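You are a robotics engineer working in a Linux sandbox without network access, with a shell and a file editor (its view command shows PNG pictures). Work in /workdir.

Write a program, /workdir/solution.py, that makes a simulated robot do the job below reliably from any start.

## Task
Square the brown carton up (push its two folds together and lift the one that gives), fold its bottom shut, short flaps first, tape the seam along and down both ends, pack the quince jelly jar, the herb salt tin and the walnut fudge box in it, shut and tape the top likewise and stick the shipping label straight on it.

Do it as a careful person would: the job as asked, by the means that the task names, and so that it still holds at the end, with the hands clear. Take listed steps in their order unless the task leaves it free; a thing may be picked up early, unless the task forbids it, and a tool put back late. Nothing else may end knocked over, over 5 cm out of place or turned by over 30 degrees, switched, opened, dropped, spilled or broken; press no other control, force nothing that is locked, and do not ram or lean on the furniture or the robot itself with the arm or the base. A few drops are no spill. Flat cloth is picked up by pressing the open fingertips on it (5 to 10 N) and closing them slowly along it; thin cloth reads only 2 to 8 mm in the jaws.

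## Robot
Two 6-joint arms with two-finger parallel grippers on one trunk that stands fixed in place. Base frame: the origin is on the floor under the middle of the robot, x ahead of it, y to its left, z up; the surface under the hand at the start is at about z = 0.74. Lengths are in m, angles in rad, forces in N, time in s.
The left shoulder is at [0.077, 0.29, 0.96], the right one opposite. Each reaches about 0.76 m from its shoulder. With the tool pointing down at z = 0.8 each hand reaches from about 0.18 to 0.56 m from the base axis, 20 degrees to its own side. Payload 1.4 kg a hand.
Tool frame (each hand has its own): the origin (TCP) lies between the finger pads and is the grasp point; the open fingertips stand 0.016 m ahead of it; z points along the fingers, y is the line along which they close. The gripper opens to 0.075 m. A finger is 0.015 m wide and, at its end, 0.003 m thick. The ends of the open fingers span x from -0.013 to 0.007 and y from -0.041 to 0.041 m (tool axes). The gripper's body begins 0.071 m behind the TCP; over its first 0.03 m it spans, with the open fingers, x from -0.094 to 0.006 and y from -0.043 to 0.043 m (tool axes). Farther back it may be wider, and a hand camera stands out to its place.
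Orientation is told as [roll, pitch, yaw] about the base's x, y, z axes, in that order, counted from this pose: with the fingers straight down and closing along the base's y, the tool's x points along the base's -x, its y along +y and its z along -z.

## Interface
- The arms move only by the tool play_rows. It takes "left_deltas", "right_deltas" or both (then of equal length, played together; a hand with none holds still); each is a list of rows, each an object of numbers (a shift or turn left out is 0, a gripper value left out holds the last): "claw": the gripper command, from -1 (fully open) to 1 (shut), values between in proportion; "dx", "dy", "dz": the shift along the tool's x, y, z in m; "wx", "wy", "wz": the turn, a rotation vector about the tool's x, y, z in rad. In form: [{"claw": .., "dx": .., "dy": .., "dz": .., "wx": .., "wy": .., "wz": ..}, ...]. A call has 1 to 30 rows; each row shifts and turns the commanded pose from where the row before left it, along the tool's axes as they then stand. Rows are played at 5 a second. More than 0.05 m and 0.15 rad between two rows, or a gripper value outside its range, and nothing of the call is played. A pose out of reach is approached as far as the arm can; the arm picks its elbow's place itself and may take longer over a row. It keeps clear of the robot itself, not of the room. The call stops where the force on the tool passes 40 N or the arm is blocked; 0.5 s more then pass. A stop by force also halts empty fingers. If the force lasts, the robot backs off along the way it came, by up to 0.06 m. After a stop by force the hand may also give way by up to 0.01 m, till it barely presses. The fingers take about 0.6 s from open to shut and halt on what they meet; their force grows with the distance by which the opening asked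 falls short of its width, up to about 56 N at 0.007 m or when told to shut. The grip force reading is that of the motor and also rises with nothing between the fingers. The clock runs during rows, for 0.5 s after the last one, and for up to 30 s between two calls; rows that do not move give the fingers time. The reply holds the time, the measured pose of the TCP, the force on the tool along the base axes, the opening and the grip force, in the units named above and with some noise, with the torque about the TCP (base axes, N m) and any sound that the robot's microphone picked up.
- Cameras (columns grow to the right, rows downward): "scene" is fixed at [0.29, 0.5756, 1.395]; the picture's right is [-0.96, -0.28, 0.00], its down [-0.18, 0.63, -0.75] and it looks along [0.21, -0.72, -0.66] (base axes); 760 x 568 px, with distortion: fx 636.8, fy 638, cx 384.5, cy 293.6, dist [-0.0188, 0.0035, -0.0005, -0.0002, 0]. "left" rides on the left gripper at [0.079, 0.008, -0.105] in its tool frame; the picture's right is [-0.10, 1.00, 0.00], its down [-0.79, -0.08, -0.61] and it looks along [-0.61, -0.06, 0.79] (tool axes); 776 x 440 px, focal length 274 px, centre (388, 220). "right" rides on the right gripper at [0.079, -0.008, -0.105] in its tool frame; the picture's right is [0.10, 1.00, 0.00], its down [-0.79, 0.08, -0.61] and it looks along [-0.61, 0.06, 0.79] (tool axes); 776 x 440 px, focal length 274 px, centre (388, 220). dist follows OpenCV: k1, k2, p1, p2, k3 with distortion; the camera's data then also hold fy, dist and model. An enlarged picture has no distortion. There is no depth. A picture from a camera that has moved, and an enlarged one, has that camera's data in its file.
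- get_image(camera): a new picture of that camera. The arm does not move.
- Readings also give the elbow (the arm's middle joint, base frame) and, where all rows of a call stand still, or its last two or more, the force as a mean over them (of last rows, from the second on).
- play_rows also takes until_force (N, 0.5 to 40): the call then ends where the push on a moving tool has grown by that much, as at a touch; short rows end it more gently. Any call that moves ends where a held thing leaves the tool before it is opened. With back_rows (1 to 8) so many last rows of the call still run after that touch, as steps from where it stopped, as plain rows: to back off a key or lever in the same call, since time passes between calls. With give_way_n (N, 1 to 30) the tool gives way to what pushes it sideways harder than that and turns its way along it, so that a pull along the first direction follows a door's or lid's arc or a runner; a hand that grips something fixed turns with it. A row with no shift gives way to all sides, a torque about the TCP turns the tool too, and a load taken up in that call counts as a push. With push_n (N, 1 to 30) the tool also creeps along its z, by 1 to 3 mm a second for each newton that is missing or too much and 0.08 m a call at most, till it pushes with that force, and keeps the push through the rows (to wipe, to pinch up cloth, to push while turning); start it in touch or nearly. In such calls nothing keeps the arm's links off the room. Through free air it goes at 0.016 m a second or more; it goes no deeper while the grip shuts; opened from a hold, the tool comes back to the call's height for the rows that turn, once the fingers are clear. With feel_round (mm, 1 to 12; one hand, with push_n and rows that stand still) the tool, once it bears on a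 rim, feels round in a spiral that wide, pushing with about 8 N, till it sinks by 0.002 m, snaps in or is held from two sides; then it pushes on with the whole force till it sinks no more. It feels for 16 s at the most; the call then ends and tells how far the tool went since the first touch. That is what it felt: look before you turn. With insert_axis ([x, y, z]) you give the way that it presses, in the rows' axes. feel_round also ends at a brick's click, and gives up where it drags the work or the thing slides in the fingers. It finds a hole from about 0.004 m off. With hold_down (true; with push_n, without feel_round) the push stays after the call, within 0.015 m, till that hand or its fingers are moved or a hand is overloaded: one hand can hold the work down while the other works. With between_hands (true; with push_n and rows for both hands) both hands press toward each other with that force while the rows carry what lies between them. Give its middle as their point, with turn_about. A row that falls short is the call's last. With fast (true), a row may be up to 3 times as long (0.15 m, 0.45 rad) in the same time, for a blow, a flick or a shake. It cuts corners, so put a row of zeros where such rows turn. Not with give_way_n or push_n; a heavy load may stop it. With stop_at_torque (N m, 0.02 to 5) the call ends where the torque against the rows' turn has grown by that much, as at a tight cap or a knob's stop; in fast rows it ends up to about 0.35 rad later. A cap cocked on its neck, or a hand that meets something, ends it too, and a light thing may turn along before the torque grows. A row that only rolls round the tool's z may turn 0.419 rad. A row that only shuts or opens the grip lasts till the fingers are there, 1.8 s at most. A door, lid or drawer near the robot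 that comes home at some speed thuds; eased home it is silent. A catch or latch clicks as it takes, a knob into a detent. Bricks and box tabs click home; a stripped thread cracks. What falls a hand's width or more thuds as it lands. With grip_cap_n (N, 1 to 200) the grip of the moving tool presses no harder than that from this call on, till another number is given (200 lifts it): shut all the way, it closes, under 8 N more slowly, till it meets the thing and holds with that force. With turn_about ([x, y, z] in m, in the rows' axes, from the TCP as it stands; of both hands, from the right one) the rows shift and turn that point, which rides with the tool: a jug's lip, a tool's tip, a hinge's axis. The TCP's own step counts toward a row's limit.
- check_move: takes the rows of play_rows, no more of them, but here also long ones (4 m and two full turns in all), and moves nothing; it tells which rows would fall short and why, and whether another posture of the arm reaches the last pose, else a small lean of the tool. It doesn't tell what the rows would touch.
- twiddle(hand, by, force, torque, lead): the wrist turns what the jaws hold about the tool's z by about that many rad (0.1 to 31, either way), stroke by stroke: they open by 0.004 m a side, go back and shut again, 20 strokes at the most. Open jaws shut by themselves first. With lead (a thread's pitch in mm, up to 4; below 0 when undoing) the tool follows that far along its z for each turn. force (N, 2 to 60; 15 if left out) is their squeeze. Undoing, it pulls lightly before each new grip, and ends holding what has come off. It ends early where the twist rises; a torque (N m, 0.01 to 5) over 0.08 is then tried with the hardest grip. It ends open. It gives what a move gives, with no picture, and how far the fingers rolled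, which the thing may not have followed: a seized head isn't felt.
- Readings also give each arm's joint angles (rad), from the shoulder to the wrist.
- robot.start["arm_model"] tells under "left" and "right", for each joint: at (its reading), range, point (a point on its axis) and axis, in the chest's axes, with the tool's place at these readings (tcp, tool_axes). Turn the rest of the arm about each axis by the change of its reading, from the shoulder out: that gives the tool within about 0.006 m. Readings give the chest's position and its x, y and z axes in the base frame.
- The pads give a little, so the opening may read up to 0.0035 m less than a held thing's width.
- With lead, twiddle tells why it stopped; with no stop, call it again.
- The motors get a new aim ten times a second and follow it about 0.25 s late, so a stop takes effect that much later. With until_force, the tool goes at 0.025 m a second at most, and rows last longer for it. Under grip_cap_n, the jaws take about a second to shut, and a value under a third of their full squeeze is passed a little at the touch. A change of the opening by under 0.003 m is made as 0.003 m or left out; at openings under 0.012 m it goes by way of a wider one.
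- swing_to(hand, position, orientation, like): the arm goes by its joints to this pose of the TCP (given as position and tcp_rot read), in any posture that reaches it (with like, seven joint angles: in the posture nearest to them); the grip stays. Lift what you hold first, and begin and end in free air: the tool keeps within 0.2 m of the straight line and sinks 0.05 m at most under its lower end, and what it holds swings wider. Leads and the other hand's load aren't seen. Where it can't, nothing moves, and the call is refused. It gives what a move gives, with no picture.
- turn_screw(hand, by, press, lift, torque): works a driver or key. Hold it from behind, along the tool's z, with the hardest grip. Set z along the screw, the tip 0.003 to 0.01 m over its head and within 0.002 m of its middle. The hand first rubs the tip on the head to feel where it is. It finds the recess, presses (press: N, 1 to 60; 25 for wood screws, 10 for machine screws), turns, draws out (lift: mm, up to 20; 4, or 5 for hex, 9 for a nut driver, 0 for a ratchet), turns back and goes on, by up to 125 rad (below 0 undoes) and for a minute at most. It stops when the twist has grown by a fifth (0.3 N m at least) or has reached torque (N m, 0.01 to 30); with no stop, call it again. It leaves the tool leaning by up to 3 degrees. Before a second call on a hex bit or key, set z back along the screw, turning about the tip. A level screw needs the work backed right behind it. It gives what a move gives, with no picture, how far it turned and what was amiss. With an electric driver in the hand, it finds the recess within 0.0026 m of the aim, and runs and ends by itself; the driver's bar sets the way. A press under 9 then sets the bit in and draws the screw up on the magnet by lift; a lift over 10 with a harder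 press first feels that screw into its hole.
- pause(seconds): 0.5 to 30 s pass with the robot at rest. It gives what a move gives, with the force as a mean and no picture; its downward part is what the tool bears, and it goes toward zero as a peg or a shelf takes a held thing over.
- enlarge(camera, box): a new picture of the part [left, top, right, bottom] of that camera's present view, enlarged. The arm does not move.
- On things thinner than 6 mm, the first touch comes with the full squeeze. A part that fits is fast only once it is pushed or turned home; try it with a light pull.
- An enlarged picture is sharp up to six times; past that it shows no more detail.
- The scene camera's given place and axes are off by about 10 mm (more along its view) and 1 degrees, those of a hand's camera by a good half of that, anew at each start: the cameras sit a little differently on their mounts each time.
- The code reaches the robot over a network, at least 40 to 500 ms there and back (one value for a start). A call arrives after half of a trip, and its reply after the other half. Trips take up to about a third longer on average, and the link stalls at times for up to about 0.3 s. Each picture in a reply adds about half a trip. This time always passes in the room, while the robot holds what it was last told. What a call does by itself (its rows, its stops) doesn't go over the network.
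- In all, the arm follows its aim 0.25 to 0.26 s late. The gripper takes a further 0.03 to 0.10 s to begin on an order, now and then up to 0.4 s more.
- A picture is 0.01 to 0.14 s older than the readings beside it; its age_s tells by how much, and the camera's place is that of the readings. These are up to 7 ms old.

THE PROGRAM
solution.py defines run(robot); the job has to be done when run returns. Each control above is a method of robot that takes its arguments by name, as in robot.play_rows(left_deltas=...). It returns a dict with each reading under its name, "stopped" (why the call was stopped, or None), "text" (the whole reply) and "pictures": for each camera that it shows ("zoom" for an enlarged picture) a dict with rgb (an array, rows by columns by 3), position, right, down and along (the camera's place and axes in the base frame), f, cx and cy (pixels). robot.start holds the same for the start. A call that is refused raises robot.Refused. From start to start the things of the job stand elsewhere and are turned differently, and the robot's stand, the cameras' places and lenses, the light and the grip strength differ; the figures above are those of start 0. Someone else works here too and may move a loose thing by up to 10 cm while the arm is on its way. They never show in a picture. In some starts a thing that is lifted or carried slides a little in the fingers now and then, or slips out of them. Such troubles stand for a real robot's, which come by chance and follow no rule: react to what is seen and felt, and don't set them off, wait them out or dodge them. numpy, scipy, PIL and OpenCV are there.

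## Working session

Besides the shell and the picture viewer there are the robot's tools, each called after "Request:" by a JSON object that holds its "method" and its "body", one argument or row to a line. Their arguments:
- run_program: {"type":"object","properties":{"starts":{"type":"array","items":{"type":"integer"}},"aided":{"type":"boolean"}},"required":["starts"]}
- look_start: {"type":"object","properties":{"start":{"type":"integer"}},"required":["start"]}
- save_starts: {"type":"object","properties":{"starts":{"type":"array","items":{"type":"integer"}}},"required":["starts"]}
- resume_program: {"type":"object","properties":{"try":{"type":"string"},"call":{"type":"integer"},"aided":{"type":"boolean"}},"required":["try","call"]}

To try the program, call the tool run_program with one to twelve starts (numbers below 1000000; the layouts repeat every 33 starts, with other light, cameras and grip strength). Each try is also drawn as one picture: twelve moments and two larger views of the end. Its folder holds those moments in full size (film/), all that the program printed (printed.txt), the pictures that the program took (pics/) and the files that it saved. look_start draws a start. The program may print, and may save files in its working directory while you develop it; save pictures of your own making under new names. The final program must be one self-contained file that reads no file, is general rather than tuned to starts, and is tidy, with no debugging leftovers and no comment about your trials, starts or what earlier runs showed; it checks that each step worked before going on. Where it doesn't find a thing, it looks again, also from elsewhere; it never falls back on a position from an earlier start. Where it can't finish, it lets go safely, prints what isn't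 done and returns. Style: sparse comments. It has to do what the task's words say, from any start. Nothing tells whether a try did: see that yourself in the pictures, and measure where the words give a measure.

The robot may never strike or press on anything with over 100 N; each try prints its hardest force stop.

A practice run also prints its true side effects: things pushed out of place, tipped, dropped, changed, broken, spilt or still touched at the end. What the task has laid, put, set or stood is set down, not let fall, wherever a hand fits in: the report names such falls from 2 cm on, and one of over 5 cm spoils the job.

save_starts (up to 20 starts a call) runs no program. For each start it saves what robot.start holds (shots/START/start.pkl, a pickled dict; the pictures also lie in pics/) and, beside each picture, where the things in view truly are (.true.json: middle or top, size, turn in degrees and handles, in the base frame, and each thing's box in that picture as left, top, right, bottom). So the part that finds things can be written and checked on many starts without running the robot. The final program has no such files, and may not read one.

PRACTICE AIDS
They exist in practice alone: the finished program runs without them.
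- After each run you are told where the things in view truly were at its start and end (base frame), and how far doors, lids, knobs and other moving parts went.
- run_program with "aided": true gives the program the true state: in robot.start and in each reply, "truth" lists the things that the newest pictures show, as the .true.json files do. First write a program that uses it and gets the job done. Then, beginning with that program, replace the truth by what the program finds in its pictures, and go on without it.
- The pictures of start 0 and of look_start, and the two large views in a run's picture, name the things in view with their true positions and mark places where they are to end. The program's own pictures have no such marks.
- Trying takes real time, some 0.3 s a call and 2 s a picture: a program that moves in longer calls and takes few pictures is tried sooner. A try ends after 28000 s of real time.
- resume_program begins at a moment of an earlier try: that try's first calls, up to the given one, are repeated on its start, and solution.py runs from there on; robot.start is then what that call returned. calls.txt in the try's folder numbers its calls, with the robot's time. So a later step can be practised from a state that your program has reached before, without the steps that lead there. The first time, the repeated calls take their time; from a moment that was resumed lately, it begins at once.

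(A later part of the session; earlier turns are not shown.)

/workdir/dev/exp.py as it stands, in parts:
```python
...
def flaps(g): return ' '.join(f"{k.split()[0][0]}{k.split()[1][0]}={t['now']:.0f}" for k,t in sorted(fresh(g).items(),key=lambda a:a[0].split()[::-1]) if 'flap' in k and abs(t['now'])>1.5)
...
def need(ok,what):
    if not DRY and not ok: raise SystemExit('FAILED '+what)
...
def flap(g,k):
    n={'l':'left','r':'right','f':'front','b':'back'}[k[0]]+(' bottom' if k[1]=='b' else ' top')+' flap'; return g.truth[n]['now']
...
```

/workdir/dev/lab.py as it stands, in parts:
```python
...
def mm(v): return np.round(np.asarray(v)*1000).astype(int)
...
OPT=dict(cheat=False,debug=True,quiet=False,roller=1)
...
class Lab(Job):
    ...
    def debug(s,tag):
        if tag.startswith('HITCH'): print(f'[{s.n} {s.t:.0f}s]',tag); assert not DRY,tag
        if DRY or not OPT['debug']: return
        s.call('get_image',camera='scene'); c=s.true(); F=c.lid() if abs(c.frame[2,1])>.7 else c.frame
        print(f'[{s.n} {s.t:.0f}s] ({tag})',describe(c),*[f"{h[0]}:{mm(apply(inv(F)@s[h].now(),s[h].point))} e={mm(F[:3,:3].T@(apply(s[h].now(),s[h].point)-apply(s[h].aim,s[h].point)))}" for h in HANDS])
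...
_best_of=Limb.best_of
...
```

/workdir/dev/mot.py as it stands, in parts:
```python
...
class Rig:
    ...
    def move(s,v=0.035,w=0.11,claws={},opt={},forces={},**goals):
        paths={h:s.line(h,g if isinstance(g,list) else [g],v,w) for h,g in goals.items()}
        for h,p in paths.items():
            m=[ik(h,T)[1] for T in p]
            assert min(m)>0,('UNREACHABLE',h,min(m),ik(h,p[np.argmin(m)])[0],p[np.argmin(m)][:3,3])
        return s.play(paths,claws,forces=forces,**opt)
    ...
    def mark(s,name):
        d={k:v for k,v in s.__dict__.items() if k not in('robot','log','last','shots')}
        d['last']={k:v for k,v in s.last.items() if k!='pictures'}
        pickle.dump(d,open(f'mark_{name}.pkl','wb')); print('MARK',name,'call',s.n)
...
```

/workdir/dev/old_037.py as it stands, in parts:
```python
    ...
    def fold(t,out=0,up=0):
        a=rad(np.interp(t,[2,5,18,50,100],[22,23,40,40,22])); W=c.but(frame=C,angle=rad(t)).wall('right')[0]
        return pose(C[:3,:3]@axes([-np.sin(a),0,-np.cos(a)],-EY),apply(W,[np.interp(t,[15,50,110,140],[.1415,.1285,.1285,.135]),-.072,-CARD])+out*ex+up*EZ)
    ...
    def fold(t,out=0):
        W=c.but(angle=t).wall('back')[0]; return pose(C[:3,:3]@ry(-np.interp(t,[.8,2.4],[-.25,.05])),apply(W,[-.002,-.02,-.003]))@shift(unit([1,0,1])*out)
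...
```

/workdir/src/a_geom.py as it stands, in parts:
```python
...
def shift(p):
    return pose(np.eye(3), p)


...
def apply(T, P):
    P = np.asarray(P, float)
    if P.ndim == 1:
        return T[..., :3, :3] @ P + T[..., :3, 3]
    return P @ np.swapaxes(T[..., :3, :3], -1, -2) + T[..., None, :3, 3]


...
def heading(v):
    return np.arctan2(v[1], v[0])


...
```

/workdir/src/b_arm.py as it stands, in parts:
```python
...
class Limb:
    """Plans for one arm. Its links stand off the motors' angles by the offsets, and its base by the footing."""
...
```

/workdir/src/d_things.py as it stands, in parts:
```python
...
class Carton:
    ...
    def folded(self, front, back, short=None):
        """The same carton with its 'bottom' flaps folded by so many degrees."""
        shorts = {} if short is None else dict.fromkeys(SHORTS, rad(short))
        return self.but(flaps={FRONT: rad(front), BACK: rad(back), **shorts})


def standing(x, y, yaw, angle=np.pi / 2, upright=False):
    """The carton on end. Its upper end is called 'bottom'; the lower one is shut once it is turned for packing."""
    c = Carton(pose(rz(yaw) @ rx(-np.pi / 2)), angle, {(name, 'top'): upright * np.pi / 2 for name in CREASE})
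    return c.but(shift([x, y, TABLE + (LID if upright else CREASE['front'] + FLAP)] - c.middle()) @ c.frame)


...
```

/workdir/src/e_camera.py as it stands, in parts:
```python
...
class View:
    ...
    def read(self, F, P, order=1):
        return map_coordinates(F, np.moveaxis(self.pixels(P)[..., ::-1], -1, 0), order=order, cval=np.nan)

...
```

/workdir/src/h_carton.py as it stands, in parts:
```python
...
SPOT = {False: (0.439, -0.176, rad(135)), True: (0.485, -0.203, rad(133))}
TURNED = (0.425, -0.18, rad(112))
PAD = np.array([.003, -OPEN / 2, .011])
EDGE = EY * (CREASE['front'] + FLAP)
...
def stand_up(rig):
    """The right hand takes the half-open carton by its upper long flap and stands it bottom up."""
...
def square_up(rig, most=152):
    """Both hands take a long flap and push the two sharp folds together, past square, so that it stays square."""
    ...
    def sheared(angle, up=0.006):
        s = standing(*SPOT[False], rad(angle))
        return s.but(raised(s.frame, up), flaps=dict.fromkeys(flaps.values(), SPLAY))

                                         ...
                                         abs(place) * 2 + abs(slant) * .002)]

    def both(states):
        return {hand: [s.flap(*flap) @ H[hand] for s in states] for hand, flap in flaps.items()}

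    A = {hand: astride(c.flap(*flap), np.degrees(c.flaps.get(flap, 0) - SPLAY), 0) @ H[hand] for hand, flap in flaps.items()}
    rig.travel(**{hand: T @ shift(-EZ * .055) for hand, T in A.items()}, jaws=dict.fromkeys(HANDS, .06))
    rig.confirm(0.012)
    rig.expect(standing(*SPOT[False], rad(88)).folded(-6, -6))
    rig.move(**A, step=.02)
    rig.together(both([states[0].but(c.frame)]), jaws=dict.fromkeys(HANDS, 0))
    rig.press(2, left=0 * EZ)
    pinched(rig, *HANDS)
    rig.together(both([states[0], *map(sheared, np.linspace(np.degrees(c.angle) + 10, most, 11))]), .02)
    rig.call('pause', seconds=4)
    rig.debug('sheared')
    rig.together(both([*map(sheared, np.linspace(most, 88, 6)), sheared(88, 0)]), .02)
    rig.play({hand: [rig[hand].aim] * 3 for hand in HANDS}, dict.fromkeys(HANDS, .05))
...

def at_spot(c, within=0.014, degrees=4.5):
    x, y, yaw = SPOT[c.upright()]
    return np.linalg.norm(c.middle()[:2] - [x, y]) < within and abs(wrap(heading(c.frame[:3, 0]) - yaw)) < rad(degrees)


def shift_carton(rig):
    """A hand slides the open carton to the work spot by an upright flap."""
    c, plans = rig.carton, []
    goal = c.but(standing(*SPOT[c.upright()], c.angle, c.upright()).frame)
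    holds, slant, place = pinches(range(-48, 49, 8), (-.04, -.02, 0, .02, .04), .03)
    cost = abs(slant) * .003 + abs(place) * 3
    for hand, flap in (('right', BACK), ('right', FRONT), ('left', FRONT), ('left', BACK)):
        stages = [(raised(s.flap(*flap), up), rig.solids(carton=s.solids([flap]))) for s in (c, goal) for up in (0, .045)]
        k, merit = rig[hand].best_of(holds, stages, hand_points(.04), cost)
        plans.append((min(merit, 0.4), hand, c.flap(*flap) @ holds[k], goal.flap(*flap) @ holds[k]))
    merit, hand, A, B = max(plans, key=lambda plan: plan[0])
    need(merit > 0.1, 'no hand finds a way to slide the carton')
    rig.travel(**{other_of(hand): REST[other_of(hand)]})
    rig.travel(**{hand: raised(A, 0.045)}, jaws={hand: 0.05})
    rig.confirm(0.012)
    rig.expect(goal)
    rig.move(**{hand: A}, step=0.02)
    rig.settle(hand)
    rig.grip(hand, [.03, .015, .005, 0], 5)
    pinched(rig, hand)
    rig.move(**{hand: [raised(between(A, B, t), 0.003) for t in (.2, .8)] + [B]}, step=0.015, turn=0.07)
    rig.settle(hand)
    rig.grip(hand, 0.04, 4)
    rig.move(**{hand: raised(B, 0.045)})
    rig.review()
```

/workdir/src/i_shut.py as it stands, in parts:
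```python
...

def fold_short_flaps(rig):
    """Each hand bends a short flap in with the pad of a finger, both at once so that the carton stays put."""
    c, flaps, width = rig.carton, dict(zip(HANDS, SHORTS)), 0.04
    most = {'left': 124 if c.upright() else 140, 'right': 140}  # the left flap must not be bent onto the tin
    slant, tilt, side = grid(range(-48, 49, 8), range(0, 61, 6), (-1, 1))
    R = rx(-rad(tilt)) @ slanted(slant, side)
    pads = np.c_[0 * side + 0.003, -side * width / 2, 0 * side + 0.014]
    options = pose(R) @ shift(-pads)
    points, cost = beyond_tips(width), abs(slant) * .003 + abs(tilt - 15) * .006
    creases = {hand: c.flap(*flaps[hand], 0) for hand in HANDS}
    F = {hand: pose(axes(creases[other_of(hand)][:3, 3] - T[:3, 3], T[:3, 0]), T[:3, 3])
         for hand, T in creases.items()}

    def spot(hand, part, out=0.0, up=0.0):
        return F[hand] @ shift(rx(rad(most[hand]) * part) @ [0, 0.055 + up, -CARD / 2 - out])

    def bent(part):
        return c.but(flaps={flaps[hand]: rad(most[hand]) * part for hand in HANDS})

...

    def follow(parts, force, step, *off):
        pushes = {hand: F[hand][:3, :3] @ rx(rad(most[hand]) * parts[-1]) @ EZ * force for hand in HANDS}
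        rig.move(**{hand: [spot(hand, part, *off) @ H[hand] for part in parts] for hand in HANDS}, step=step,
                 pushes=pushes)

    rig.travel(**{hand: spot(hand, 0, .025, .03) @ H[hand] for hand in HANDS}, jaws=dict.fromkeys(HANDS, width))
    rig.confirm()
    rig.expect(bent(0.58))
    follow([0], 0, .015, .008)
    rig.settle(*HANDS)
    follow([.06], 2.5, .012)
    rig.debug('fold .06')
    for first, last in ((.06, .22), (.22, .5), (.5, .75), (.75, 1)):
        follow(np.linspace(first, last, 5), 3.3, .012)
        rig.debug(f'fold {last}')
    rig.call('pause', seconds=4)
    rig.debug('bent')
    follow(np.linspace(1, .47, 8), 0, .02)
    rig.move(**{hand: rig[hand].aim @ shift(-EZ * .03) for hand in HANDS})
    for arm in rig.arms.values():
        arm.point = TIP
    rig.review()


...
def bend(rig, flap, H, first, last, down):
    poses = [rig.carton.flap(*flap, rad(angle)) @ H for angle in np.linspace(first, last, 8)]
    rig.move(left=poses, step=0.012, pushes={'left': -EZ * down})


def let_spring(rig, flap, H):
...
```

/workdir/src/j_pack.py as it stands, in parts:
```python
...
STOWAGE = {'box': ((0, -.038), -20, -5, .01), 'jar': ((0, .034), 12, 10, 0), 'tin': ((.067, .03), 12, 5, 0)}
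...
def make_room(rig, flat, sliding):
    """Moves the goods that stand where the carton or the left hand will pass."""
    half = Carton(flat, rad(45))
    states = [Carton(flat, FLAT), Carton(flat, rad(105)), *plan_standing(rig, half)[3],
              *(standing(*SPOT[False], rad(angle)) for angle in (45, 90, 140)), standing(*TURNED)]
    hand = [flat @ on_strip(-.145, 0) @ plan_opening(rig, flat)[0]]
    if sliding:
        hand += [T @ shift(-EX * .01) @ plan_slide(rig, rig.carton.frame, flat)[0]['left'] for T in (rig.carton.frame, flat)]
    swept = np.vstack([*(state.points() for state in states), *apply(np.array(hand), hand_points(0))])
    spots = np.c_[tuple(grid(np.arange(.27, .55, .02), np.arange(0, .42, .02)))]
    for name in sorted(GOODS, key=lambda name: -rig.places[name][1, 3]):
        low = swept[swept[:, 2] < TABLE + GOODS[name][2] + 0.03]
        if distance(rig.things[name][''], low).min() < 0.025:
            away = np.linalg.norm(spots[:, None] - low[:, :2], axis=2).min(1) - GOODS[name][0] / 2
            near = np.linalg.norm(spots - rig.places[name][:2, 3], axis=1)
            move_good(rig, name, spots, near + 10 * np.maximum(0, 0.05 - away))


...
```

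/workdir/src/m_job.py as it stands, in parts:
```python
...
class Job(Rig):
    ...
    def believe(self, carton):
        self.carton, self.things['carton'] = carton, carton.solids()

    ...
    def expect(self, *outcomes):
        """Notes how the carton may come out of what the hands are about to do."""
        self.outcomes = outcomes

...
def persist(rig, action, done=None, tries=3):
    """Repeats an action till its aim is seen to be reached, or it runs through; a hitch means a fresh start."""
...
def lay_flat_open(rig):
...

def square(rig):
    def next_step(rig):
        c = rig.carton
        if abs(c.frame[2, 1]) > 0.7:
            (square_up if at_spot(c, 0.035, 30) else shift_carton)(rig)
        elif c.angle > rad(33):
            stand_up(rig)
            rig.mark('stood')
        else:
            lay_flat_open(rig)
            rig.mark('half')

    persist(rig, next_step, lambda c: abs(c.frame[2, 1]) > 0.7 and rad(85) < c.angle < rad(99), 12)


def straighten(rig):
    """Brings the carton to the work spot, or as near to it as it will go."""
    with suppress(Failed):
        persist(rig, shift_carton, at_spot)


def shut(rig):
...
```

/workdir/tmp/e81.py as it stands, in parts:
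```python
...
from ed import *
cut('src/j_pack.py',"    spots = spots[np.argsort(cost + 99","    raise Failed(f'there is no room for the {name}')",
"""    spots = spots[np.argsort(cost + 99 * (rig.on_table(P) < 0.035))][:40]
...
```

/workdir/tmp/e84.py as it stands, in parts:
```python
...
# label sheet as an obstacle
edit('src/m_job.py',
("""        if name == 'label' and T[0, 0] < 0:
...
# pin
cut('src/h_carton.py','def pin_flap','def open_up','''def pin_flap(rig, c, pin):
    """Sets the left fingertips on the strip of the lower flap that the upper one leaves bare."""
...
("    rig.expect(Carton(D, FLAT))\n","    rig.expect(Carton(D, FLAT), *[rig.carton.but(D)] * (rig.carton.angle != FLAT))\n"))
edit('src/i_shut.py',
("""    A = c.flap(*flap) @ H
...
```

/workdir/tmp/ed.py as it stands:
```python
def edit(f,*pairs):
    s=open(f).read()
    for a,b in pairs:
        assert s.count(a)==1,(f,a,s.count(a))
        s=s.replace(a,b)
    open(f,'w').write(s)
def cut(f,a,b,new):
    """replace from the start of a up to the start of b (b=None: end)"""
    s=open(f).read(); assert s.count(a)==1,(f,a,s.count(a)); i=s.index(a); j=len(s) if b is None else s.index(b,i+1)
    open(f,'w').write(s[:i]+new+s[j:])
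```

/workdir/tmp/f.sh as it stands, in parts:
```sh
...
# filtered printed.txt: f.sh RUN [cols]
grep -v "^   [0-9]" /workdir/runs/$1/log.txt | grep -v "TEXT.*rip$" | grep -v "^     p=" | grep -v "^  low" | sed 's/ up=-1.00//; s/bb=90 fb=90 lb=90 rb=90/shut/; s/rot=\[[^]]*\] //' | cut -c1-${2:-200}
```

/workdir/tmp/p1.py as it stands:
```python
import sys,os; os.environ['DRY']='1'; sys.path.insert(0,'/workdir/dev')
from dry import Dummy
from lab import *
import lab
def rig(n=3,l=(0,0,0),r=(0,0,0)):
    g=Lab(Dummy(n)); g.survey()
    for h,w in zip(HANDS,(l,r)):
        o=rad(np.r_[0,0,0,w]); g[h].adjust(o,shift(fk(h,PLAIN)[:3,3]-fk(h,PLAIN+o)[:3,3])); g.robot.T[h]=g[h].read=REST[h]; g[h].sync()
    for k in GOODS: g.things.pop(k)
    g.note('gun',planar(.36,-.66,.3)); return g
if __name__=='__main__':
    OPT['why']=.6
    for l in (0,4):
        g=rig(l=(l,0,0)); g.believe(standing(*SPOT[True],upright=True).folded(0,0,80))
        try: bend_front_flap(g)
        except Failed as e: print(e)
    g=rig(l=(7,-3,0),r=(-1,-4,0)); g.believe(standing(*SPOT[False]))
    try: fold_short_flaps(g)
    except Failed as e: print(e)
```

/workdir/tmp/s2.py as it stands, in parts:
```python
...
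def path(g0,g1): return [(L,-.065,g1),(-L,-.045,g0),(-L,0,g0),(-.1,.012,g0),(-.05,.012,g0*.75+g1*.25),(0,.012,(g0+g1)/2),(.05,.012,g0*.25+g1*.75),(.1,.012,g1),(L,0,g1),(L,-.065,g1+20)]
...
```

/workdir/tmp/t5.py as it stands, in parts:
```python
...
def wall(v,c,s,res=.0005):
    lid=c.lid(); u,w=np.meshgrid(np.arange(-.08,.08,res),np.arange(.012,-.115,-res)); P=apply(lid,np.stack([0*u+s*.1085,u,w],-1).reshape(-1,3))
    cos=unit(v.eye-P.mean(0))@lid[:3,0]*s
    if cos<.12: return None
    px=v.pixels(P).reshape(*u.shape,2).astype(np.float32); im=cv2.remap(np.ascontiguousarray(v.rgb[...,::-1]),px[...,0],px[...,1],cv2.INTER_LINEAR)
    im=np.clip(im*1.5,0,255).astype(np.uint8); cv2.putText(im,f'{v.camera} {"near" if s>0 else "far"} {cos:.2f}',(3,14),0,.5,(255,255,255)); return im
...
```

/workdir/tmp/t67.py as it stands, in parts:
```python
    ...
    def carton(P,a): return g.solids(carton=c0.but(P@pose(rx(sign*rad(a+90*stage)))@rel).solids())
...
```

```bash
cd /workdir; cat > tmp/e85.py <<'E'
import sys; sys.path.insert(0,'tmp')
from ed import *
edit('src/i_shut.py',
("    creases = {hand: c.flap(*flaps[hand], 0) for hand in HANDS}\n",
 "    # Pushing off the middle, toward the sharp folds, keeps the walls square and the hands off the long flaps.\n    creases = {hand: c.flap(*flaps[hand], 0) @ shift(-EX * ASKEW[hand]) for hand in HANDS}\n"),
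("def fold_short_flaps(rig):","ASKEW = {'left': 0.015, 'right': 0.015}\n\n\ndef fold_short_flaps(rig):"))
E
python tmp/e85.py; cat > tmp/p2.py <<'E'
import sys; sys.path.insert(0,'tmp')
from p1 import *
import io,contextlib
R=np.random.default_rng(1); offs=[(np.clip(R.normal(size=3)*[4,1.8,3.3],-7.5,7.5),np.clip(R.normal(size=3)*[4,1.8,3.3],-7.5,7.5)) for _ in range(5)]
out=[]
_sel=Limb.select
def sel(arm,what,options,stages,points,cost=0.,room=.012):
    k,m=lab._best_of(arm,options,stages,points,cost,room); out.append((arm.hand,m,(stages[0][0]@options[k])[:3,2])); return k
Limb.select=sel
class Stop(Exception): pass
def stop(*a,**k): raise Stop
for up in (False,True):
  for dl,dr in eval(sys.argv[1]):
    lab.ASKEW.update(left=dl,right=dr); t=''
    for l,r in offs:
        g=rig(l=l,r=r); g.believe(standing(*SPOT[up],rad(92 if up else 87.5),up).folded(*([0,0] if up else [-6,-4]))); g.travel=stop; out.clear()
        try: fold_short_flaps(g)
        except Stop: pass
        t+=' | '+' '.join(f'{m:.2f}({z[0]:.1f},{z[1]:.1f})' for h,m,z in out[2:])
    print(up,dl,dr,t)
E
python tmp/p2.py "[(0,0),(.01,.01),(.018,.018),(.025,.025),(-.015,.015)]"
```

```text
False 0 0  | 0.21(0.5,-0.1) 0.34(0.3,0.4) | 0.21(0.5,-0.1) 0.37(0.3,0.5) | 0.21(0.5,-0.1) 0.37(0.3,0.5) | 0.21(0.5,-0.1) 0.38(0.3,0.4) | 0.12(0.3,-0.4) 0.38(0.3,0.4)
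False 0.01 0.01  | 0.46(0.5,-0.0) 0.27(0.4,0.5) | 0.35(0.5,-0.0) 0.27(0.4,0.5) | 0.25(0.5,-0.0) 0.27(0.4,0.5) | 0.27(0.0,-0.6) 0.27(0.4,0.5) | 0.20(0.0,-0.6) 0.27(0.4,0.5)
False 0.018 0.018  | 0.22(0.5,-0.0) -0.02(0.3,0.7) | 0.23(0.5,-0.0) 0.11(0.2,0.3) | 0.18(-0.1,-0.6) 0.11(0.2,0.3) | 0.18(-0.1,-0.6) 0.03(0.2,0.6) | 0.11(0.6,-0.1) 0.03(0.2,0.6)
False 0.025 0.025  | 0.15(0.4,-0.1) 0.05(0.3,0.7) | 0.15(0.4,-0.1) 0.23(0.3,0.6) | 0.15(0.4,-0.1) 0.23(0.3,0.6) | 0.15(0.4,-0.1) 0.23(0.3,0.6) | 0.09(0.0,-0.6) 0.23(0.3,0.6)
False -0.015 0.015  | 0.41(0.1,-0.5) 0.21(0.3,0.6) | 0.41(0.1,-0.5) 0.26(0.3,0.5) | 0.41(0.1,-0.5) 0.26(0.3,0.5) | 0.41(0.1,-0.5) 0.26(0.3,0.4) | 0.12(0.3,-0.4) 0.26(0.3,0.4)
True 0 0  | 0.78(0.6,-0.1) 0.34(0.3,0.4) | 0.72(0.0,-0.6) 0.46(0.3,0.3) | 0.60(0.0,-0.6) 0.49(0.2,0.3) | 0.55(0.0,-0.6) 0.46(0.3,0.3) | 0.50(0.1,-0.7) 0.46(0.3,0.3)
True 0.01 0.01  | 0.51(0.6,0.0) 0.32(0.4,0.4) | 0.52(0.7,-0.1) 0.34(0.3,0.5) | 0.52(0.7,-0.1) 0.34(0.3,0.5) | 0.52(0.7,-0.1) 0.34(0.3,0.5) | 0.46(0.1,-0.7) 0.34(0.3,0.5)
True 0.018 0.018  | 0.57(0.5,-0.1) 0.26(0.4,0.5) | 0.65(0.6,-0.1) 0.26(0.4,0.5) | 0.59(0.6,-0.1) 0.26(0.4,0.5) | 0.65(0.6,-0.1) 0.26(0.4,0.5) | 0.58(0.6,-0.1) 0.26(0.4,0.5)
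True 0.025 0.025  | 0.26(0.6,-0.0) -0.02(0.3,0.6) | 0.36(0.6,-0.1) 0.07(0.2,0.6) | 0.28(0.6,-0.1) 0.08(0.2,0.6) | 0.37(0.6,-0.1) 0.02(0.4,0.5) | 0.42(0.6,-0.1) 0.02(0.4,0.5)
True -0.015 0.015  | 0.89(0.1,-0.5) 0.07(0.3,0.4) | 0.77(0.1,-0.5) 0.07(0.3,0.5) | 0.66(0.1,-0.5) 0.07(0.3,0.5) | 0.60(0.1,-0.5) 0.07(0.3,0.5) | 0.63(0.2,-0.6) 0.03(0.3,0.5)
```

```bash
cd /workdir; python tmp/p2.py "[(-.01,-.01),(.008,-.008),(-.018,-.018)]" | head -3; cat > tmp/p3.py <<'E'
import sys; sys.path.insert(0,'tmp')
from p1 import *
OPT['why']=.6
class Stop(Exception): pass
def stop(*a,**k): raise Stop
for dl,dr in eval(sys.argv[1]):
    lab.ASKEW.update(left=dl,right=dr); print(dl,dr)
    g=rig(l=(0,0,0)); g.believe(standing(*SPOT[False],rad(87.5)).folded(-6,-4)); g.travel=stop
    try: fold_short_flaps(g)
    except Stop: pass
E
python tmp/p3.py "[(0,0),(.018,.018)]" | awk 'NR==1||(NR>13&&NR<27)||NR>38' | cut -c1-150
```

```text
False -0.01 -0.01  | 0.46(0.0,-0.5) 0.35(0.4,0.4) | 0.46(0.0,-0.5) 0.43(0.3,0.3) | 0.46(0.0,-0.5) 0.47(0.3,0.3) | 0.46(0.0,-0.5) 0.37(0.3,0.5) | 0.11(0.1,-0.5) 0.48(0.3,0.3)
False 0.008 -0.008  | 0.46(0.5,-0.1) 0.37(0.3,0.4) | 0.45(0.5,-0.1) 0.38(0.3,0.5) | 0.35(0.5,-0.1) 0.38(0.3,0.5) | 0.30(0.5,-0.1) 0.37(0.3,0.4) | 0.11(0.5,-0.1) 0.42(0.3,0.3)
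False -0.018 -0.018  | 0.46(0.0,-0.5) 0.27(0.4,0.4) | 0.46(0.0,-0.5) 0.56(0.3,0.3) | 0.45(0.0,-0.5) 0.56(0.3,0.3) | 0.39(0.0,-0.5) 0.47(0.3,0.3) | 0.12(0.1,-0.6) 0.42(0.3,0.3)
0 0
  low l fold a short flap: m=0.21 z=[ 0.47 -0.08 -0.88]
     p=[ 353  -91 1022] z=[ 0.47 -0.08 -0.88] q=[0.96 0.5  1.08 1.19 1.92 1.74] m=0.32 table 30
     p=[ 370 -109  992] z=[ 0.47 -0.08 -0.88] q=[0.95 0.6  1.06 1.12 1.91 1.73] m=0.33 table 30
     p=[ 397 -135  979] z=[ 0.47 -0.08 -0.88] q=[0.94 0.8  0.77 1.2  1.91 1.72] m=0.18 table 30
     p=[ 410 -149  944] z=[ 0.47 -0.08 -0.88] q=[0.93 0.89 0.75 1.13 1.91 1.71] m=0.17 carton ('front', 'bottom') 14
     p=[ 403 -141  904] z=[ 0.47 -0.08 -0.88] q=[0.93 0.81 1.06 0.9  1.91 1.71] m=0.34 carton ('front', 'bottom') 3
  low r fold a short flap: m=0.36 z=[ 0.25  0.5  -0.83]
     p=[ 518 -262 1018] z=[ 0.25  0.5  -0.83] q=[-0.05  0.71  0.74  1.43  1.03 -0.7 ] m=0.11 table 30
     p=[ 500 -244  988] z=[ 0.25  0.5  -0.83] q=[-0.01  0.55  1.13  1.18  1.05 -0.66] m=0.36 table 30
     p=[ 474 -218  975] z=[ 0.25  0.5  -0.83] q=[ 0.05  0.42  1.37  1.03  1.06 -0.59] m=0.51 table 30
     p=[ 461 -205  940] z=[ 0.25  0.5  -0.83] q=[ 0.09  0.37  1.58  0.85  1.08 -0.55] m=0.69 left arm 13 16
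     p=[ 468 -212  900] z=[ 0.25  0.5  -0.83] q=[ 0.07  0.43  1.66  0.72  1.07 -0.57] m=0.81 carton ('back', 'bottom') 6
0.018 0.018Traceback (most recent call last):
  File "/workdir/tmp/p3.py", line 9, in <module>
    try: fold_short_flaps(g)
         ~~~~~~~~~~~~~~~~^^^
  File "/workdir/src/i_shut.py", line 32, in fold_short_flaps
    k = rig[hand].select('fold a short flap', options, stages, points, cost, .015)
  File "/workdir/src/b_arm.py", line 222, in select
    need(merit > 0.1, f'the {self.hand} hand finds no way to {what}')
    ~~~~^^^^^^^^^^^^^^^^^^^^^^^^^^^^^^^^^^^^^^^^^^^^^^^^^^^^^^^^^^^^^
  File "/workdir/src/a_geom.py", line 23, in need
    raise Failed(what)
lab.Failed: the right hand finds no way to fold a short flap
```

```bash
cd /workdir; cat > tmp/p2.py <<'E'
import sys; sys.path.insert(0,'tmp')
from p1 import *
R=np.random.default_rng(1); offs=[(np.clip(R.normal(size=3)*[4,1.8,3.3],-7.5,7.5),np.clip(R.normal(size=3)*[4,1.8,3.3],-7.5,7.5)) for _ in range(5)]
offs=[offs[0],offs[3],offs[4]]; print(np.array(offs).round(0).reshape(3,6))
out=[]
def sel(arm,what,options,stages,points,cost=0.,room=.012):
    k,m=lab._best_of(arm,options,stages,points,cost,room); out.append((arm.hand,m,(stages[0][0]@options[k])[:3,2])); return k
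Limb.select=sel
class Stop(Exception): pass
def stop(*a,**k): raise Stop
c=standing(*SPOT[False],rad(80)); print([mm(apply(inv(c.lid()),apply(c.flap(*f,0),-EX*.02))) for f in SHORTS],[mm(apply(inv(c.lid()),c.wall(n)[0][:3,3])) for n in CREASE])
for up,spot,dl,dr in eval(sys.argv[1]):
    lab.ASKEW.update(left=dl,right=dr); t=''
    for l,r in offs:
        g=rig(l=l,r=r); g.believe(standing(spot[0],spot[1],rad(spot[2]),rad(92 if up else 87.5),up).folded(*([0,0] if up else [-6,-4]))); g.travel=stop; out.clear()
        try: fold_short_flaps(g)
        except Stop: pass
        t+=' | '+' '.join(f'{m:.2f}({z[0]:.1f},{z[1]:.1f})' for h,m,z in out[2:])
    print(up,spot,dl,dr,t)
E
python tmp/p2.py "[(False,s,a,b) for s in ((.439,-.176,135),(.43,-.165,135),(.43,-.15,120),(.41,-.13,115),(.41,-.1,100)) for a,b in ((.01,.0),(-.012,-.012),(.01,-.01))]"
```

```text
[[ 1.  1.  1. -5.  2.  1.]
 [-3. -0.  0. -1.  2.  3.]
 [-8. -3. -1. -2.  0.  1.]]
[array([110,  19,  -6]), array([-110,  -19,   -6])] [array([-118,  -71,  -55]), array([ 92, -71, -55]), array([118,  71, -55]), array([-92,  71, -55])]
False (0.439, -0.176, 135) 0.01 0.0  | 0.46(0.5,-0.1) 0.25(0.3,0.6) | 0.27(0.0,-0.6) 0.36(0.3,0.5) | 0.06(0.3,-0.3) 0.36(0.3,0.5)
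False (0.439, -0.176, 135) -0.012 -0.012  | 0.46(0.0,-0.5) 0.35(0.4,0.4) | 0.44(0.0,-0.5) 0.37(0.3,0.5) | 0.11(0.1,-0.5) 0.48(0.3,0.3)
False (0.439, -0.176, 135) 0.01 -0.01  | 0.46(0.5,-0.1) 0.41(0.3,0.4) | 0.29(0.5,-0.1) 0.41(0.3,0.4) | 0.11(0.5,-0.1) 0.42(0.3,0.3)
False (0.43, -0.165, 135) 0.01 0.0  | 0.46(0.5,-0.1) 0.36(0.3,0.5) | 0.46(0.5,-0.1) 0.36(0.3,0.5) | 0.27(0.0,-0.6) 0.36(0.3,0.5)
False (0.43, -0.165, 135) -0.012 -0.012  | 0.46(0.0,-0.5) 0.37(0.3,0.5) | 0.46(0.0,-0.5) 0.47(0.3,0.3) | 0.33(0.0,-0.5) 0.42(0.3,0.3)
False (0.43, -0.165, 135) 0.01 -0.01  | 0.46(0.5,-0.1) 0.41(0.3,0.4) | 0.46(0.5,-0.1) 0.42(0.3,0.5) | 0.20(0.3,-0.3) 0.42(0.3,0.5)
False (0.43, -0.15, 120) 0.01 0.0  | 0.52(0.4,-0.1) 0.41(0.3,0.3) | 0.49(0.5,-0.0) 0.40(0.2,0.4) | 0.46(0.4,-0.2) 0.40(0.2,0.4)
False (0.43, -0.15, 120) -0.012 -0.012  | 0.21(-0.1,-0.4) 0.54(0.3,0.3) | 0.24(0.5,-0.2) 0.56(0.3,0.3) | 0.24(0.5,-0.2) 0.56(0.3,0.3)
False (0.43, -0.15, 120) 0.01 -0.01  | 0.77(0.4,-0.1) 0.42(0.4,0.4) | 0.49(0.4,-0.1) 0.57(0.3,0.4) | 0.46(0.4,-0.2) 0.57(0.3,0.4)
False (0.41, -0.13, 115) 0.01 0.0  | 0.77(0.4,-0.1) 0.40(0.3,0.4) | 0.77(0.4,-0.1) 0.40(0.3,0.4) | 0.77(0.4,-0.1) 0.40(0.3,0.4)
False (0.41, -0.13, 115) -0.012 -0.012  | 0.24(0.5,-0.2) 0.56(0.3,0.3) | 0.24(0.5,-0.2) 0.56(0.3,0.3) | 0.24(0.5,-0.2) 0.56(0.3,0.3)
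False (0.41, -0.13, 115) 0.01 -0.01  | 0.77(0.4,-0.2) 0.57(0.3,0.3) | 0.77(0.4,-0.2) 0.57(0.3,0.3) | 0.77(0.4,-0.2) 0.57(0.3,0.3)
False (0.41, -0.1, 100) 0.01 0.0  | 0.77(0.3,-0.2) 0.40(0.4,0.3) | 0.77(0.3,-0.2) 0.40(0.4,0.3) | 0.77(0.3,-0.2) 0.40(0.4,0.3)
False (0.41, -0.1, 100) -0.012 -0.012  | 0.24(0.4,-0.3) 0.61(0.3,0.3) | 0.24(0.4,-0.3) 0.61(0.3,0.3) | 0.24(0.4,-0.3) 0.61(0.3,0.3)
False (0.41, -0.1, 100) 0.01 -0.01  | 0.77(0.3,-0.2) 0.62(0.2,0.2) | 0.77(0.3,-0.2) 0.76(0.2,0.2) | 0.77(0.3,-0.2) 0.76(0.2,0.2)
```

```bash
cd /workdir; grep -H "shift_carton\|\] square_up " runs/083_*/log.txt | sed 's/runs.083_start//; s/.log.txt//; s/ up=-1.00//; s/ | .*//' | cut -c1-110; python tmp/p2.py "[(False,s,.01,-.01) for s in ((.425,-.18,112),(.42,-.16,118),(.41,-.16,120),(.41,-.15,125),(.42,-.16,130))]+[(True,s,a,b) for s in ((.485,-.203,133),) for a,b in ((.01,-.01),(0,-.012))]" | tail -7
```

```text
34:[208 363s] shift_carton? [ 400 -156  866] yaw=3 wall=48.5 
34:[217 376s] shift_carton [ 439 -170  866] yaw=135 wall=48.4 
34:[233 400s] square_up [ 434 -179  866] yaw=133 wall=87.5 fb=-7
34:[408 691s] shift_carton? [ 496 -151  795] yaw=109 wall=92.5 
34:[418 703s] shift_carton [ 481 -201  795] yaw=133 wall=92.5 
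38:[148 270s] square_up [ 424 -179  866] yaw=132 wall=88.2 bb=-5 fb=-5
38:[153 276s] shift_carton? [ 424 -179  866] yaw=132 wall=88.2 bb=-5 fb=-5
38:[161 286s] shift_carton [ 437 -176  866] yaw=135 wall=87.9 bb=-4 fb=-5
46:[104 179s] shift_carton? [ 430 -133  866] yaw=136 wall=49.9 
46:[114 190s] shift_carton [ 438 -171  866] yaw=135 wall=49.5 
46:[130 212s] square_up [ 432 -181  866] yaw=131 wall=88.9 fb=-7
46:[135 218s] shift_carton? [ 432 -181  866] yaw=131 wall=88.9 fb=-7
46:[147 231s] shift_carton [ 442 -175  866] yaw=135 wall=86.5 fb=-7
46:[306 450s] shift_carton? [ 425 -186  795] yaw=107 wall=91.9 
46:[319 471s] shift_carton [ 486 -202  795] yaw=133 wall=91.9 
47:[131 235s] square_up [ 437 -180  866] yaw=133 wall=86.0 bb=-5 fb=-6
47:[303 506s] shift_carton? [ 483 -159  795] yaw=111 wall=91.3 
47:[313 518s] shift_carton [ 485 -203  795] yaw=133 wall=91.3 
48:[139 263s] shift_carton? [ 403 -151  866] yaw=168 wall=50.3 
48:[150 277s] shift_carton [ 439 -170  866] yaw=136 wall=50.3 
48:[166 299s] square_up [ 430 -179  866] yaw=132 wall=87.1 bb=-7 fb=-4
48:[323 516s] shift_carton? [ 413 -183  795] yaw=108 wall=92.7 
48:[331 527s] shift_carton [ 488 -205  795] yaw=133 wall=92.7 
49:[146 257s] square_up [ 432 -180  866] yaw=134 wall=87.3 bb=-8
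49:[325 527s] shift_carton? [ 415 -184  795] yaw=114 wall=91.8 
49:[333 538s] shift_carton [ 486 -204  795] yaw=134 wall=91.8 
54:[127 217s] square_up [ 432 -180  866] yaw=133 wall=89.5 bb=-5 fb=-6
54:[291 441s] shift_carton? [ 418 -184  795] yaw=112 wall=90.5 
54:[303 454s] shift_carton [ 484 -204  795] yaw=133 wall=90.5 
55:[180 290s] shift_carton? [ 430 -168  866] yaw=175 wall=52.2 
55:[190 302s] shift_carton [ 435 -171  866] yaw=134 wall=52.6 
55:[206 326s] square_up [ 433 -180  866] yaw=131 wall=86.2 bb=-3 fb=-7
55:[366 552s] shift_carton? [ 471 -157  795] yaw=119 wall=92.6 
55:[374 562s] shift_carton [ 482 -201  795] yaw=133 wall=92.6 
58:[134 229s] square_up [ 439 -180  866] yaw=134 wall=86.2 bb=-3 fb=-7
58:[291 452s] shift_carton? [ 415 -181  795] yaw=106 wall=92.6 
58:[303 472s] shift_carton [ 483 -204  795] yaw=133 wall=92.6 
False (0.425, -0.18, 112) 0.01 -0.01  | 0.50(0.5,-0.1) 0.57(0.3,0.3) | 0.46(0.4,-0.3) 0.57(0.3,0.3) | 0.33(0.5,-0.2) 0.57(0.3,0.3)
False (0.42, -0.16, 118) 0.01 -0.01  | 0.77(0.4,-0.1) 0.44(0.3,0.4) | 0.50(0.5,-0.1) 0.57(0.3,0.4) | 0.46(0.4,-0.2) 0.57(0.3,0.4)
False (0.41, -0.16, 120) 0.01 -0.01  | 0.77(0.4,-0.1) 0.43(0.3,0.4) | 0.62(0.4,-0.1) 0.57(0.3,0.4) | 0.46(0.4,-0.2) 0.57(0.3,0.4)
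False (0.41, -0.15, 125) 0.01 -0.01  | 0.77(0.4,-0.1) 0.42(0.3,0.4) | 0.77(0.4,-0.1) 0.57(0.2,0.4) | 0.46(0.4,-0.2) 0.55(0.2,0.4)
False (0.42, -0.16, 130) 0.01 -0.01  | 0.65(0.4,-0.1) 0.42(0.3,0.5) | 0.46(0.5,-0.1) 0.56(0.3,0.3) | 0.46(0.5,-0.1) 0.56(0.3,0.3)
True (0.485, -0.203, 133) 0.01 -0.01  | 0.73(0.6,-0.1) 0.41(0.3,0.4) | 0.56(0.6,-0.2) 0.55(0.3,0.3) | 0.56(0.6,-0.2) 0.55(0.3,0.3)
True (0.485, -0.203, 133) 0 -0.012  | 0.78(0.6,-0.1) 0.33(0.4,0.4) | 0.54(0.0,-0.7) 0.50(0.3,0.3) | 0.54(0.0,-0.7) 0.50(0.3,0.3)
```

```bash
cd /workdir; grep -H "moved \[" runs/083_*/log.txt | sed 's/runs.083_start//; s/.log.txt//' | python -c "
import sys,re
for l in sys.stdin:
    m=re.search(r'moved \[\s*(-?\d+)\s+(-?\d+)\]',l)
    if abs(int(m[1]))+abs(int(m[2]))>13: print(l.strip()[:120])
"; grep -H "thud\|left the tool\|carton has moved" runs/083_*/log.txt | grep -v "^runs/083_start38" | cut -c1-170; grep -H "(stowed)" runs/083_*/log.txt | sed 's/runs.083_start//; s/.log.txt//; s/(stowed).*r:/ r:/' | paste - - - | cut -c1-200
```

```text
34:[56 133s] put_down gun at [ 355 -588] moved [15 -8] err [ 1.2 -3.8] 0.2 tilt 0 1
34:[359 595s] put_down gun at [ 362 -591] moved [11 -5] err [-2.6 -1.6] 0.9 tilt 0 1
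54:[346 531s] put_down jar at [303 -13] moved [-7  7] err [-0.6  1.6] -0.0 tilt 0 1
54:[599 919s] put_down gun at [ 444 -351] moved [-13  -4] err [-2.   0.2] 0.8 tilt 0 1
58:[543 836s] put_down gun at [ 364 -654] moved [9 6] err [-3.  1.] 0.5 tilt 0 1
runs/083_start47/log.txt:  TEXT 104 stopped in row 4 (right hand): the held thing left the tool; the commanded pose is now the measured one
34:[445 756s]  r:[ 11 -29 -78] e=[0 1 1]	34:[477 812s]  r:[  6  23 -42] e=[6 0 6]	46:[344 517s]  r:[ 11 -26 -78] e=[0 4 0]
46:[372 564s]  r:[  4  21 -37] e=[ 3 -1 11]	46:[405 622s]  r:[ 68  21 -60] e=[1 0 2]	47:[340 569s]  r:[ 11 -30 -77] e=[1 1 2]
47:[367 620s]  r:[  4  21 -39] e=[4 0 9]	47:[397 673s]  r:[ 69  20 -61] e=[ 2 -1  2]	48:[358 576s]  r:[  8 -31 -71] e=[-2 -1  8]
48:[388 627s]  r:[  7  21 -39] e=[ 7 -3  9]	48:[416 674s]  r:[ 67  22 -60] e=[1 0 3]	49:[362 598s]  r:[ 11 -32 -78] e=[1 1 0]
49:[393 659s]  r:[  5  20 -38] e=[ 5  0 10]	49:[423 719s]  r:[ 68  20 -61] e=[1 1 2]	54:[330 506s]  r:[ 17 -27 -79] e=[ 2  3 -1]
54:[358 552s]  r:[  7  21 -36] e=[ 5 -2 12]	54:[389 602s]  r:[ 71  22 -60] e=[1 1 3]	55:[401 612s]  r:[ 10 -29 -78] e=[-1  2  0]
55:[427 659s]  r:[  7  20 -42] e=[3 0 6]	55:[455 707s]  r:[ 73  19 -60] e=[ 1 -1  2]	58:[332 522s]  r:[  9 -28 -75] e=[0 2 3]
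58:[363 572s]  r:[  4  22 -38] e=[ 4 -1  9]	58:[393 621s]  r:[ 68  23 -60] e=[1 1 3]	
```

```bash
cd /workdir; cat > tmp/e86.py <<'E'
import sys; sys.path.insert(0,'tmp')
from ed import *
edit('src/i_shut.py',
("ASKEW = {'left': 0.015, 'right': 0.015}\n\n\n",""),
("""    # Pushing off the middle, toward the sharp folds, keeps the walls square and the hands off the long flaps.
    creases = {hand: c.flap(*flaps[hand], 0) @ shift(-EX * ASKEW[hand]) for hand in HANDS}
""","""    creases = {hand: c.flap(*flaps[hand], 0) @ shift(EX * SIDE[hand] * 0.01) for hand in HANDS}
"""),
("    rig.expect(bent(0.58))\n","    rig.expect(c, bent(0.35))\n"),
("        rig.debug(f'fold {last}')\n",""),("    rig.debug('fold .06')\n",""),
("    rig.debug('bent')\n","""    rig.debug('bent')
    reached = {hand: heading(apply(inv(F[hand]) @ arm.now(), arm.point)[1:]) for hand, arm in rig.arms.items()}
    rig.expect(c.but(flaps={flaps[hand]: SPRING * reached[hand] for hand in HANDS}))
"""),
("def fold_short_flaps(rig):","SPRING = 0.62  # the part of its bend that a crease keeps\n\n\ndef fold_short_flaps(rig):"),
("""    rig.move(left=poses, step=0.012, pushes={'left': -EZ * down})
""","""    rig.move(left=poses, step=0.012, pushes={'left': -EZ * down})
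    need(gap(rig['left'].now(), poses[-1])[0] < 0.03, 'a long flap does not bend')
"""))
edit('src/h_carton.py',
("TURNED = (0.425, -0.18, rad(112))\n","SQUARED, TURNED = (0.42, -0.156, rad(124)), (0.425, -0.18, rad(112))\n"),
("        s = standing(*SPOT[False], rad(angle))\n","        s = standing(*SQUARED, rad(angle))\n"),
("    rig.expect(standing(*SPOT[False], rad(88)).folded(-6, -6))\n","    rig.expect(standing(*SQUARED, rad(88)).folded(-6, -6))\n"),
("""def at_spot(c, within=0.014, degrees=4.5):
    x, y, yaw = SPOT[c.upright()]
""","""def at_spot(c, spot, within=0.014, degrees=4.5):
    x, y, yaw = spot
"""),
('''def shift_carton(rig):
    """A hand slides the open carton to the work spot by an upright flap."""''','''def shift_carton(rig, spot):
    """A hand slides the open carton to a spot by an upright flap."""'''),
("standing(*SPOT[c.upright()], c.angle, c.upright())","standing(*spot, c.angle, c.upright())"))
edit('src/j_pack.py',
("""              *(standing(*SPOT[False], rad(angle)) for angle in (45, 90, 140)), standing(*TURNED)]""",
 """              *(standing(*SQUARED, rad(angle)) for angle in (90, 140)), standing(*TURNED)]"""))
edit('src/m_job.py',
("""            (square_up if at_spot(c, 0.035, 30) else shift_carton)(rig)
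        elif c.angle > rad(33):""","""            square_up(rig) if at_spot(c, SPOT[False], 0.045, 30) else shift_carton(rig, SPOT[False])
        elif c.angle > rad(33):"""),
('''def straighten(rig):
    """Brings the carton to the work spot, or as near to it as it will go."""
    with suppress(Failed):
        persist(rig, shift_carton, at_spot)
''','''def straighten(rig, spot, *leeway):
    """Brings the carton to a spot, or as near to it as it will go."""
    with suppress(Failed):
        persist(rig, lambda rig: shift_carton(rig, spot), lambda c: at_spot(c, spot, *leeway))
'''),
("""    straighten(rig)
    persist(rig, fold_short_flaps, bent(*SHORTS))
    rig.mark('short%d' % rig.carton.upright())
    straighten(rig)
""","""    def fold(rig):
        straighten(rig, *([SPOT[True]] if upright else [SQUARED, 0.022, 9]))
        fold_short_flaps(rig)

    upright = rig.carton.upright()
    persist(rig, fold, bent(*SHORTS), 4)
    rig.mark('short%d' % upright)
    straighten(rig, SPOT[upright])
"""),
("""    straighten(rig)
    for name in STOWAGE""","""    straighten(rig, SPOT[True])
    for name in STOWAGE"""))
s=open('src/m_job.py').read()
a=s.index("def square(rig):"); b=s.index("def straighten")
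s=s[:a]+'''def square(rig):
    def on_end(c):
        return abs(c.frame[2, 1]) > 0.7

    def next_step(rig):
        c = rig.carton
        if on_end(c) and at_spot(c, SPOT[False], 0.045, 30):
            square_up(rig)
        elif on_end(c):
            shift_carton(rig, SPOT[False])
        elif c.angle > rad(33):
            stand_up(rig)
            rig.mark('stood')
        else:
            lay_flat_open(rig)
            rig.mark('half')

    persist(rig, next_step, lambda c: on_end(c) and rad(85) < c.angle < rad(99), 12)


'''+s[b:]
open('src/m_job.py','w').write(s)
E
python tmp/e86.py; export SKIP="low l square,low r fold,low l bend,gun[ 360 -660]30,low r take the gun"; cat tmp/dall.py; time SEED=1 python tmp/dall.py "range(11)" 1 5 11 14 2>&1 | cut -c1-260
```

```text
"""dry runs over layouts: python tmp/dall.py steps(comma) layouts..."""
import sys,os; os.environ['DRY']='1'; os.environ['OMP_NUM_THREADS']='1'; os.environ['OPENBLAS_NUM_THREADS']='1'; sys.path.insert(0,'/workdir/dev')
import io,contextlib,multiprocessing,traceback
from dry import Dummy
from lab import *
import lab
OPT['quiet']=True
def spy(name,f):
    o=getattr(lab,name)
    def w(*a,**k):
        r=o(*a,**k); t=f(r,*a)
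        if t: print(' ',t)
        return r
    setattr(lab,name,w)
spy('slide_flat',lambda r,g,D:f"slide{mm(D[:2,3]-g.c0[:2,3])}{deg(wrap(heading(D[:3,0])-heading(g.c0[:3,0]))):.0f}")
spy('flat_goal',lambda r,g:setattr(g,'c0',g.carton.frame))
spy('put_down',lambda r,g,h,G:f"{g.cur}{mm(G[:2,3])}"+(f"{deg(heading(G[:3,0])):.0f}" if g.cur=='gun' else '') if caller(3)!='lay_strip' and caller(3)!='return_gun' else 0)
def one(n):
    f=io.StringIO(); t=time.time(); d=Dummy(n)
    with contextlib.redirect_stdout(f):
        try: start(d,eval(sys.argv[1]))
        except Exception: print('EXC',traceback.format_exc()[-400:])
    L=[]
    for l in f.getvalue().split('\n'):
        l=l.strip().split(' z=')[0]
        if l and l not in L and not any(k in l for k in os.environ.get('SKIP','zzz').split(',')): L.append(l)
    return f'{n} ({time.time()-t:.0f}s,{d.t:.0f}s): '+'; '.join(L)
with multiprocessing.Pool(2) as p:
    for r in p.imap(one,list(map(int,sys.argv[2:])) or range(33)): print(r[:420],flush=True)
1 (23s,748s): off [ 3 -1] [-7 -1]; gun[ 360 -660]10; box[310 -20]; jar[310 -20]; tin[310 -20]
5 (15s,37s): off [0 0] [4 0]; gun[ 400 -660]10; jar[430 260]; EXC (rig, flat); ~~~~~~~~~~^^^^^^^^^^^; File "/workdir/tmp/dall.py", line 11, in w; r=o(*a,**k); t=f(r,*a); File "/workdir/src/h_carton.py", line 99, in slide_flat; rig.expect(Carton(D, FLAT), *[rig
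11 (11s,35s): off [-3  0] [-4  1]; gun[ 360 -660]10; jar[330 260]; EXC (rig, flat); ~~~~~~~~~~^^^^^^^^^^^; File "/workdir/tmp/dall.py", line 11, in w; r=o(*a,**k); t=f(r,*a); File "/workdir/src/h_carton.py", line 99, in slide_flat; rig.expect(Carton(D, FLAT), 
14 (22s,755s): off [4 2] [3 1]; gun[ 360 -660]10; jar[410 260]; box[330 -20]; jar[330 -20]; tin[330 -20]
real	0m45.355s
user	1m11.263s
sys	0m0.346s
```

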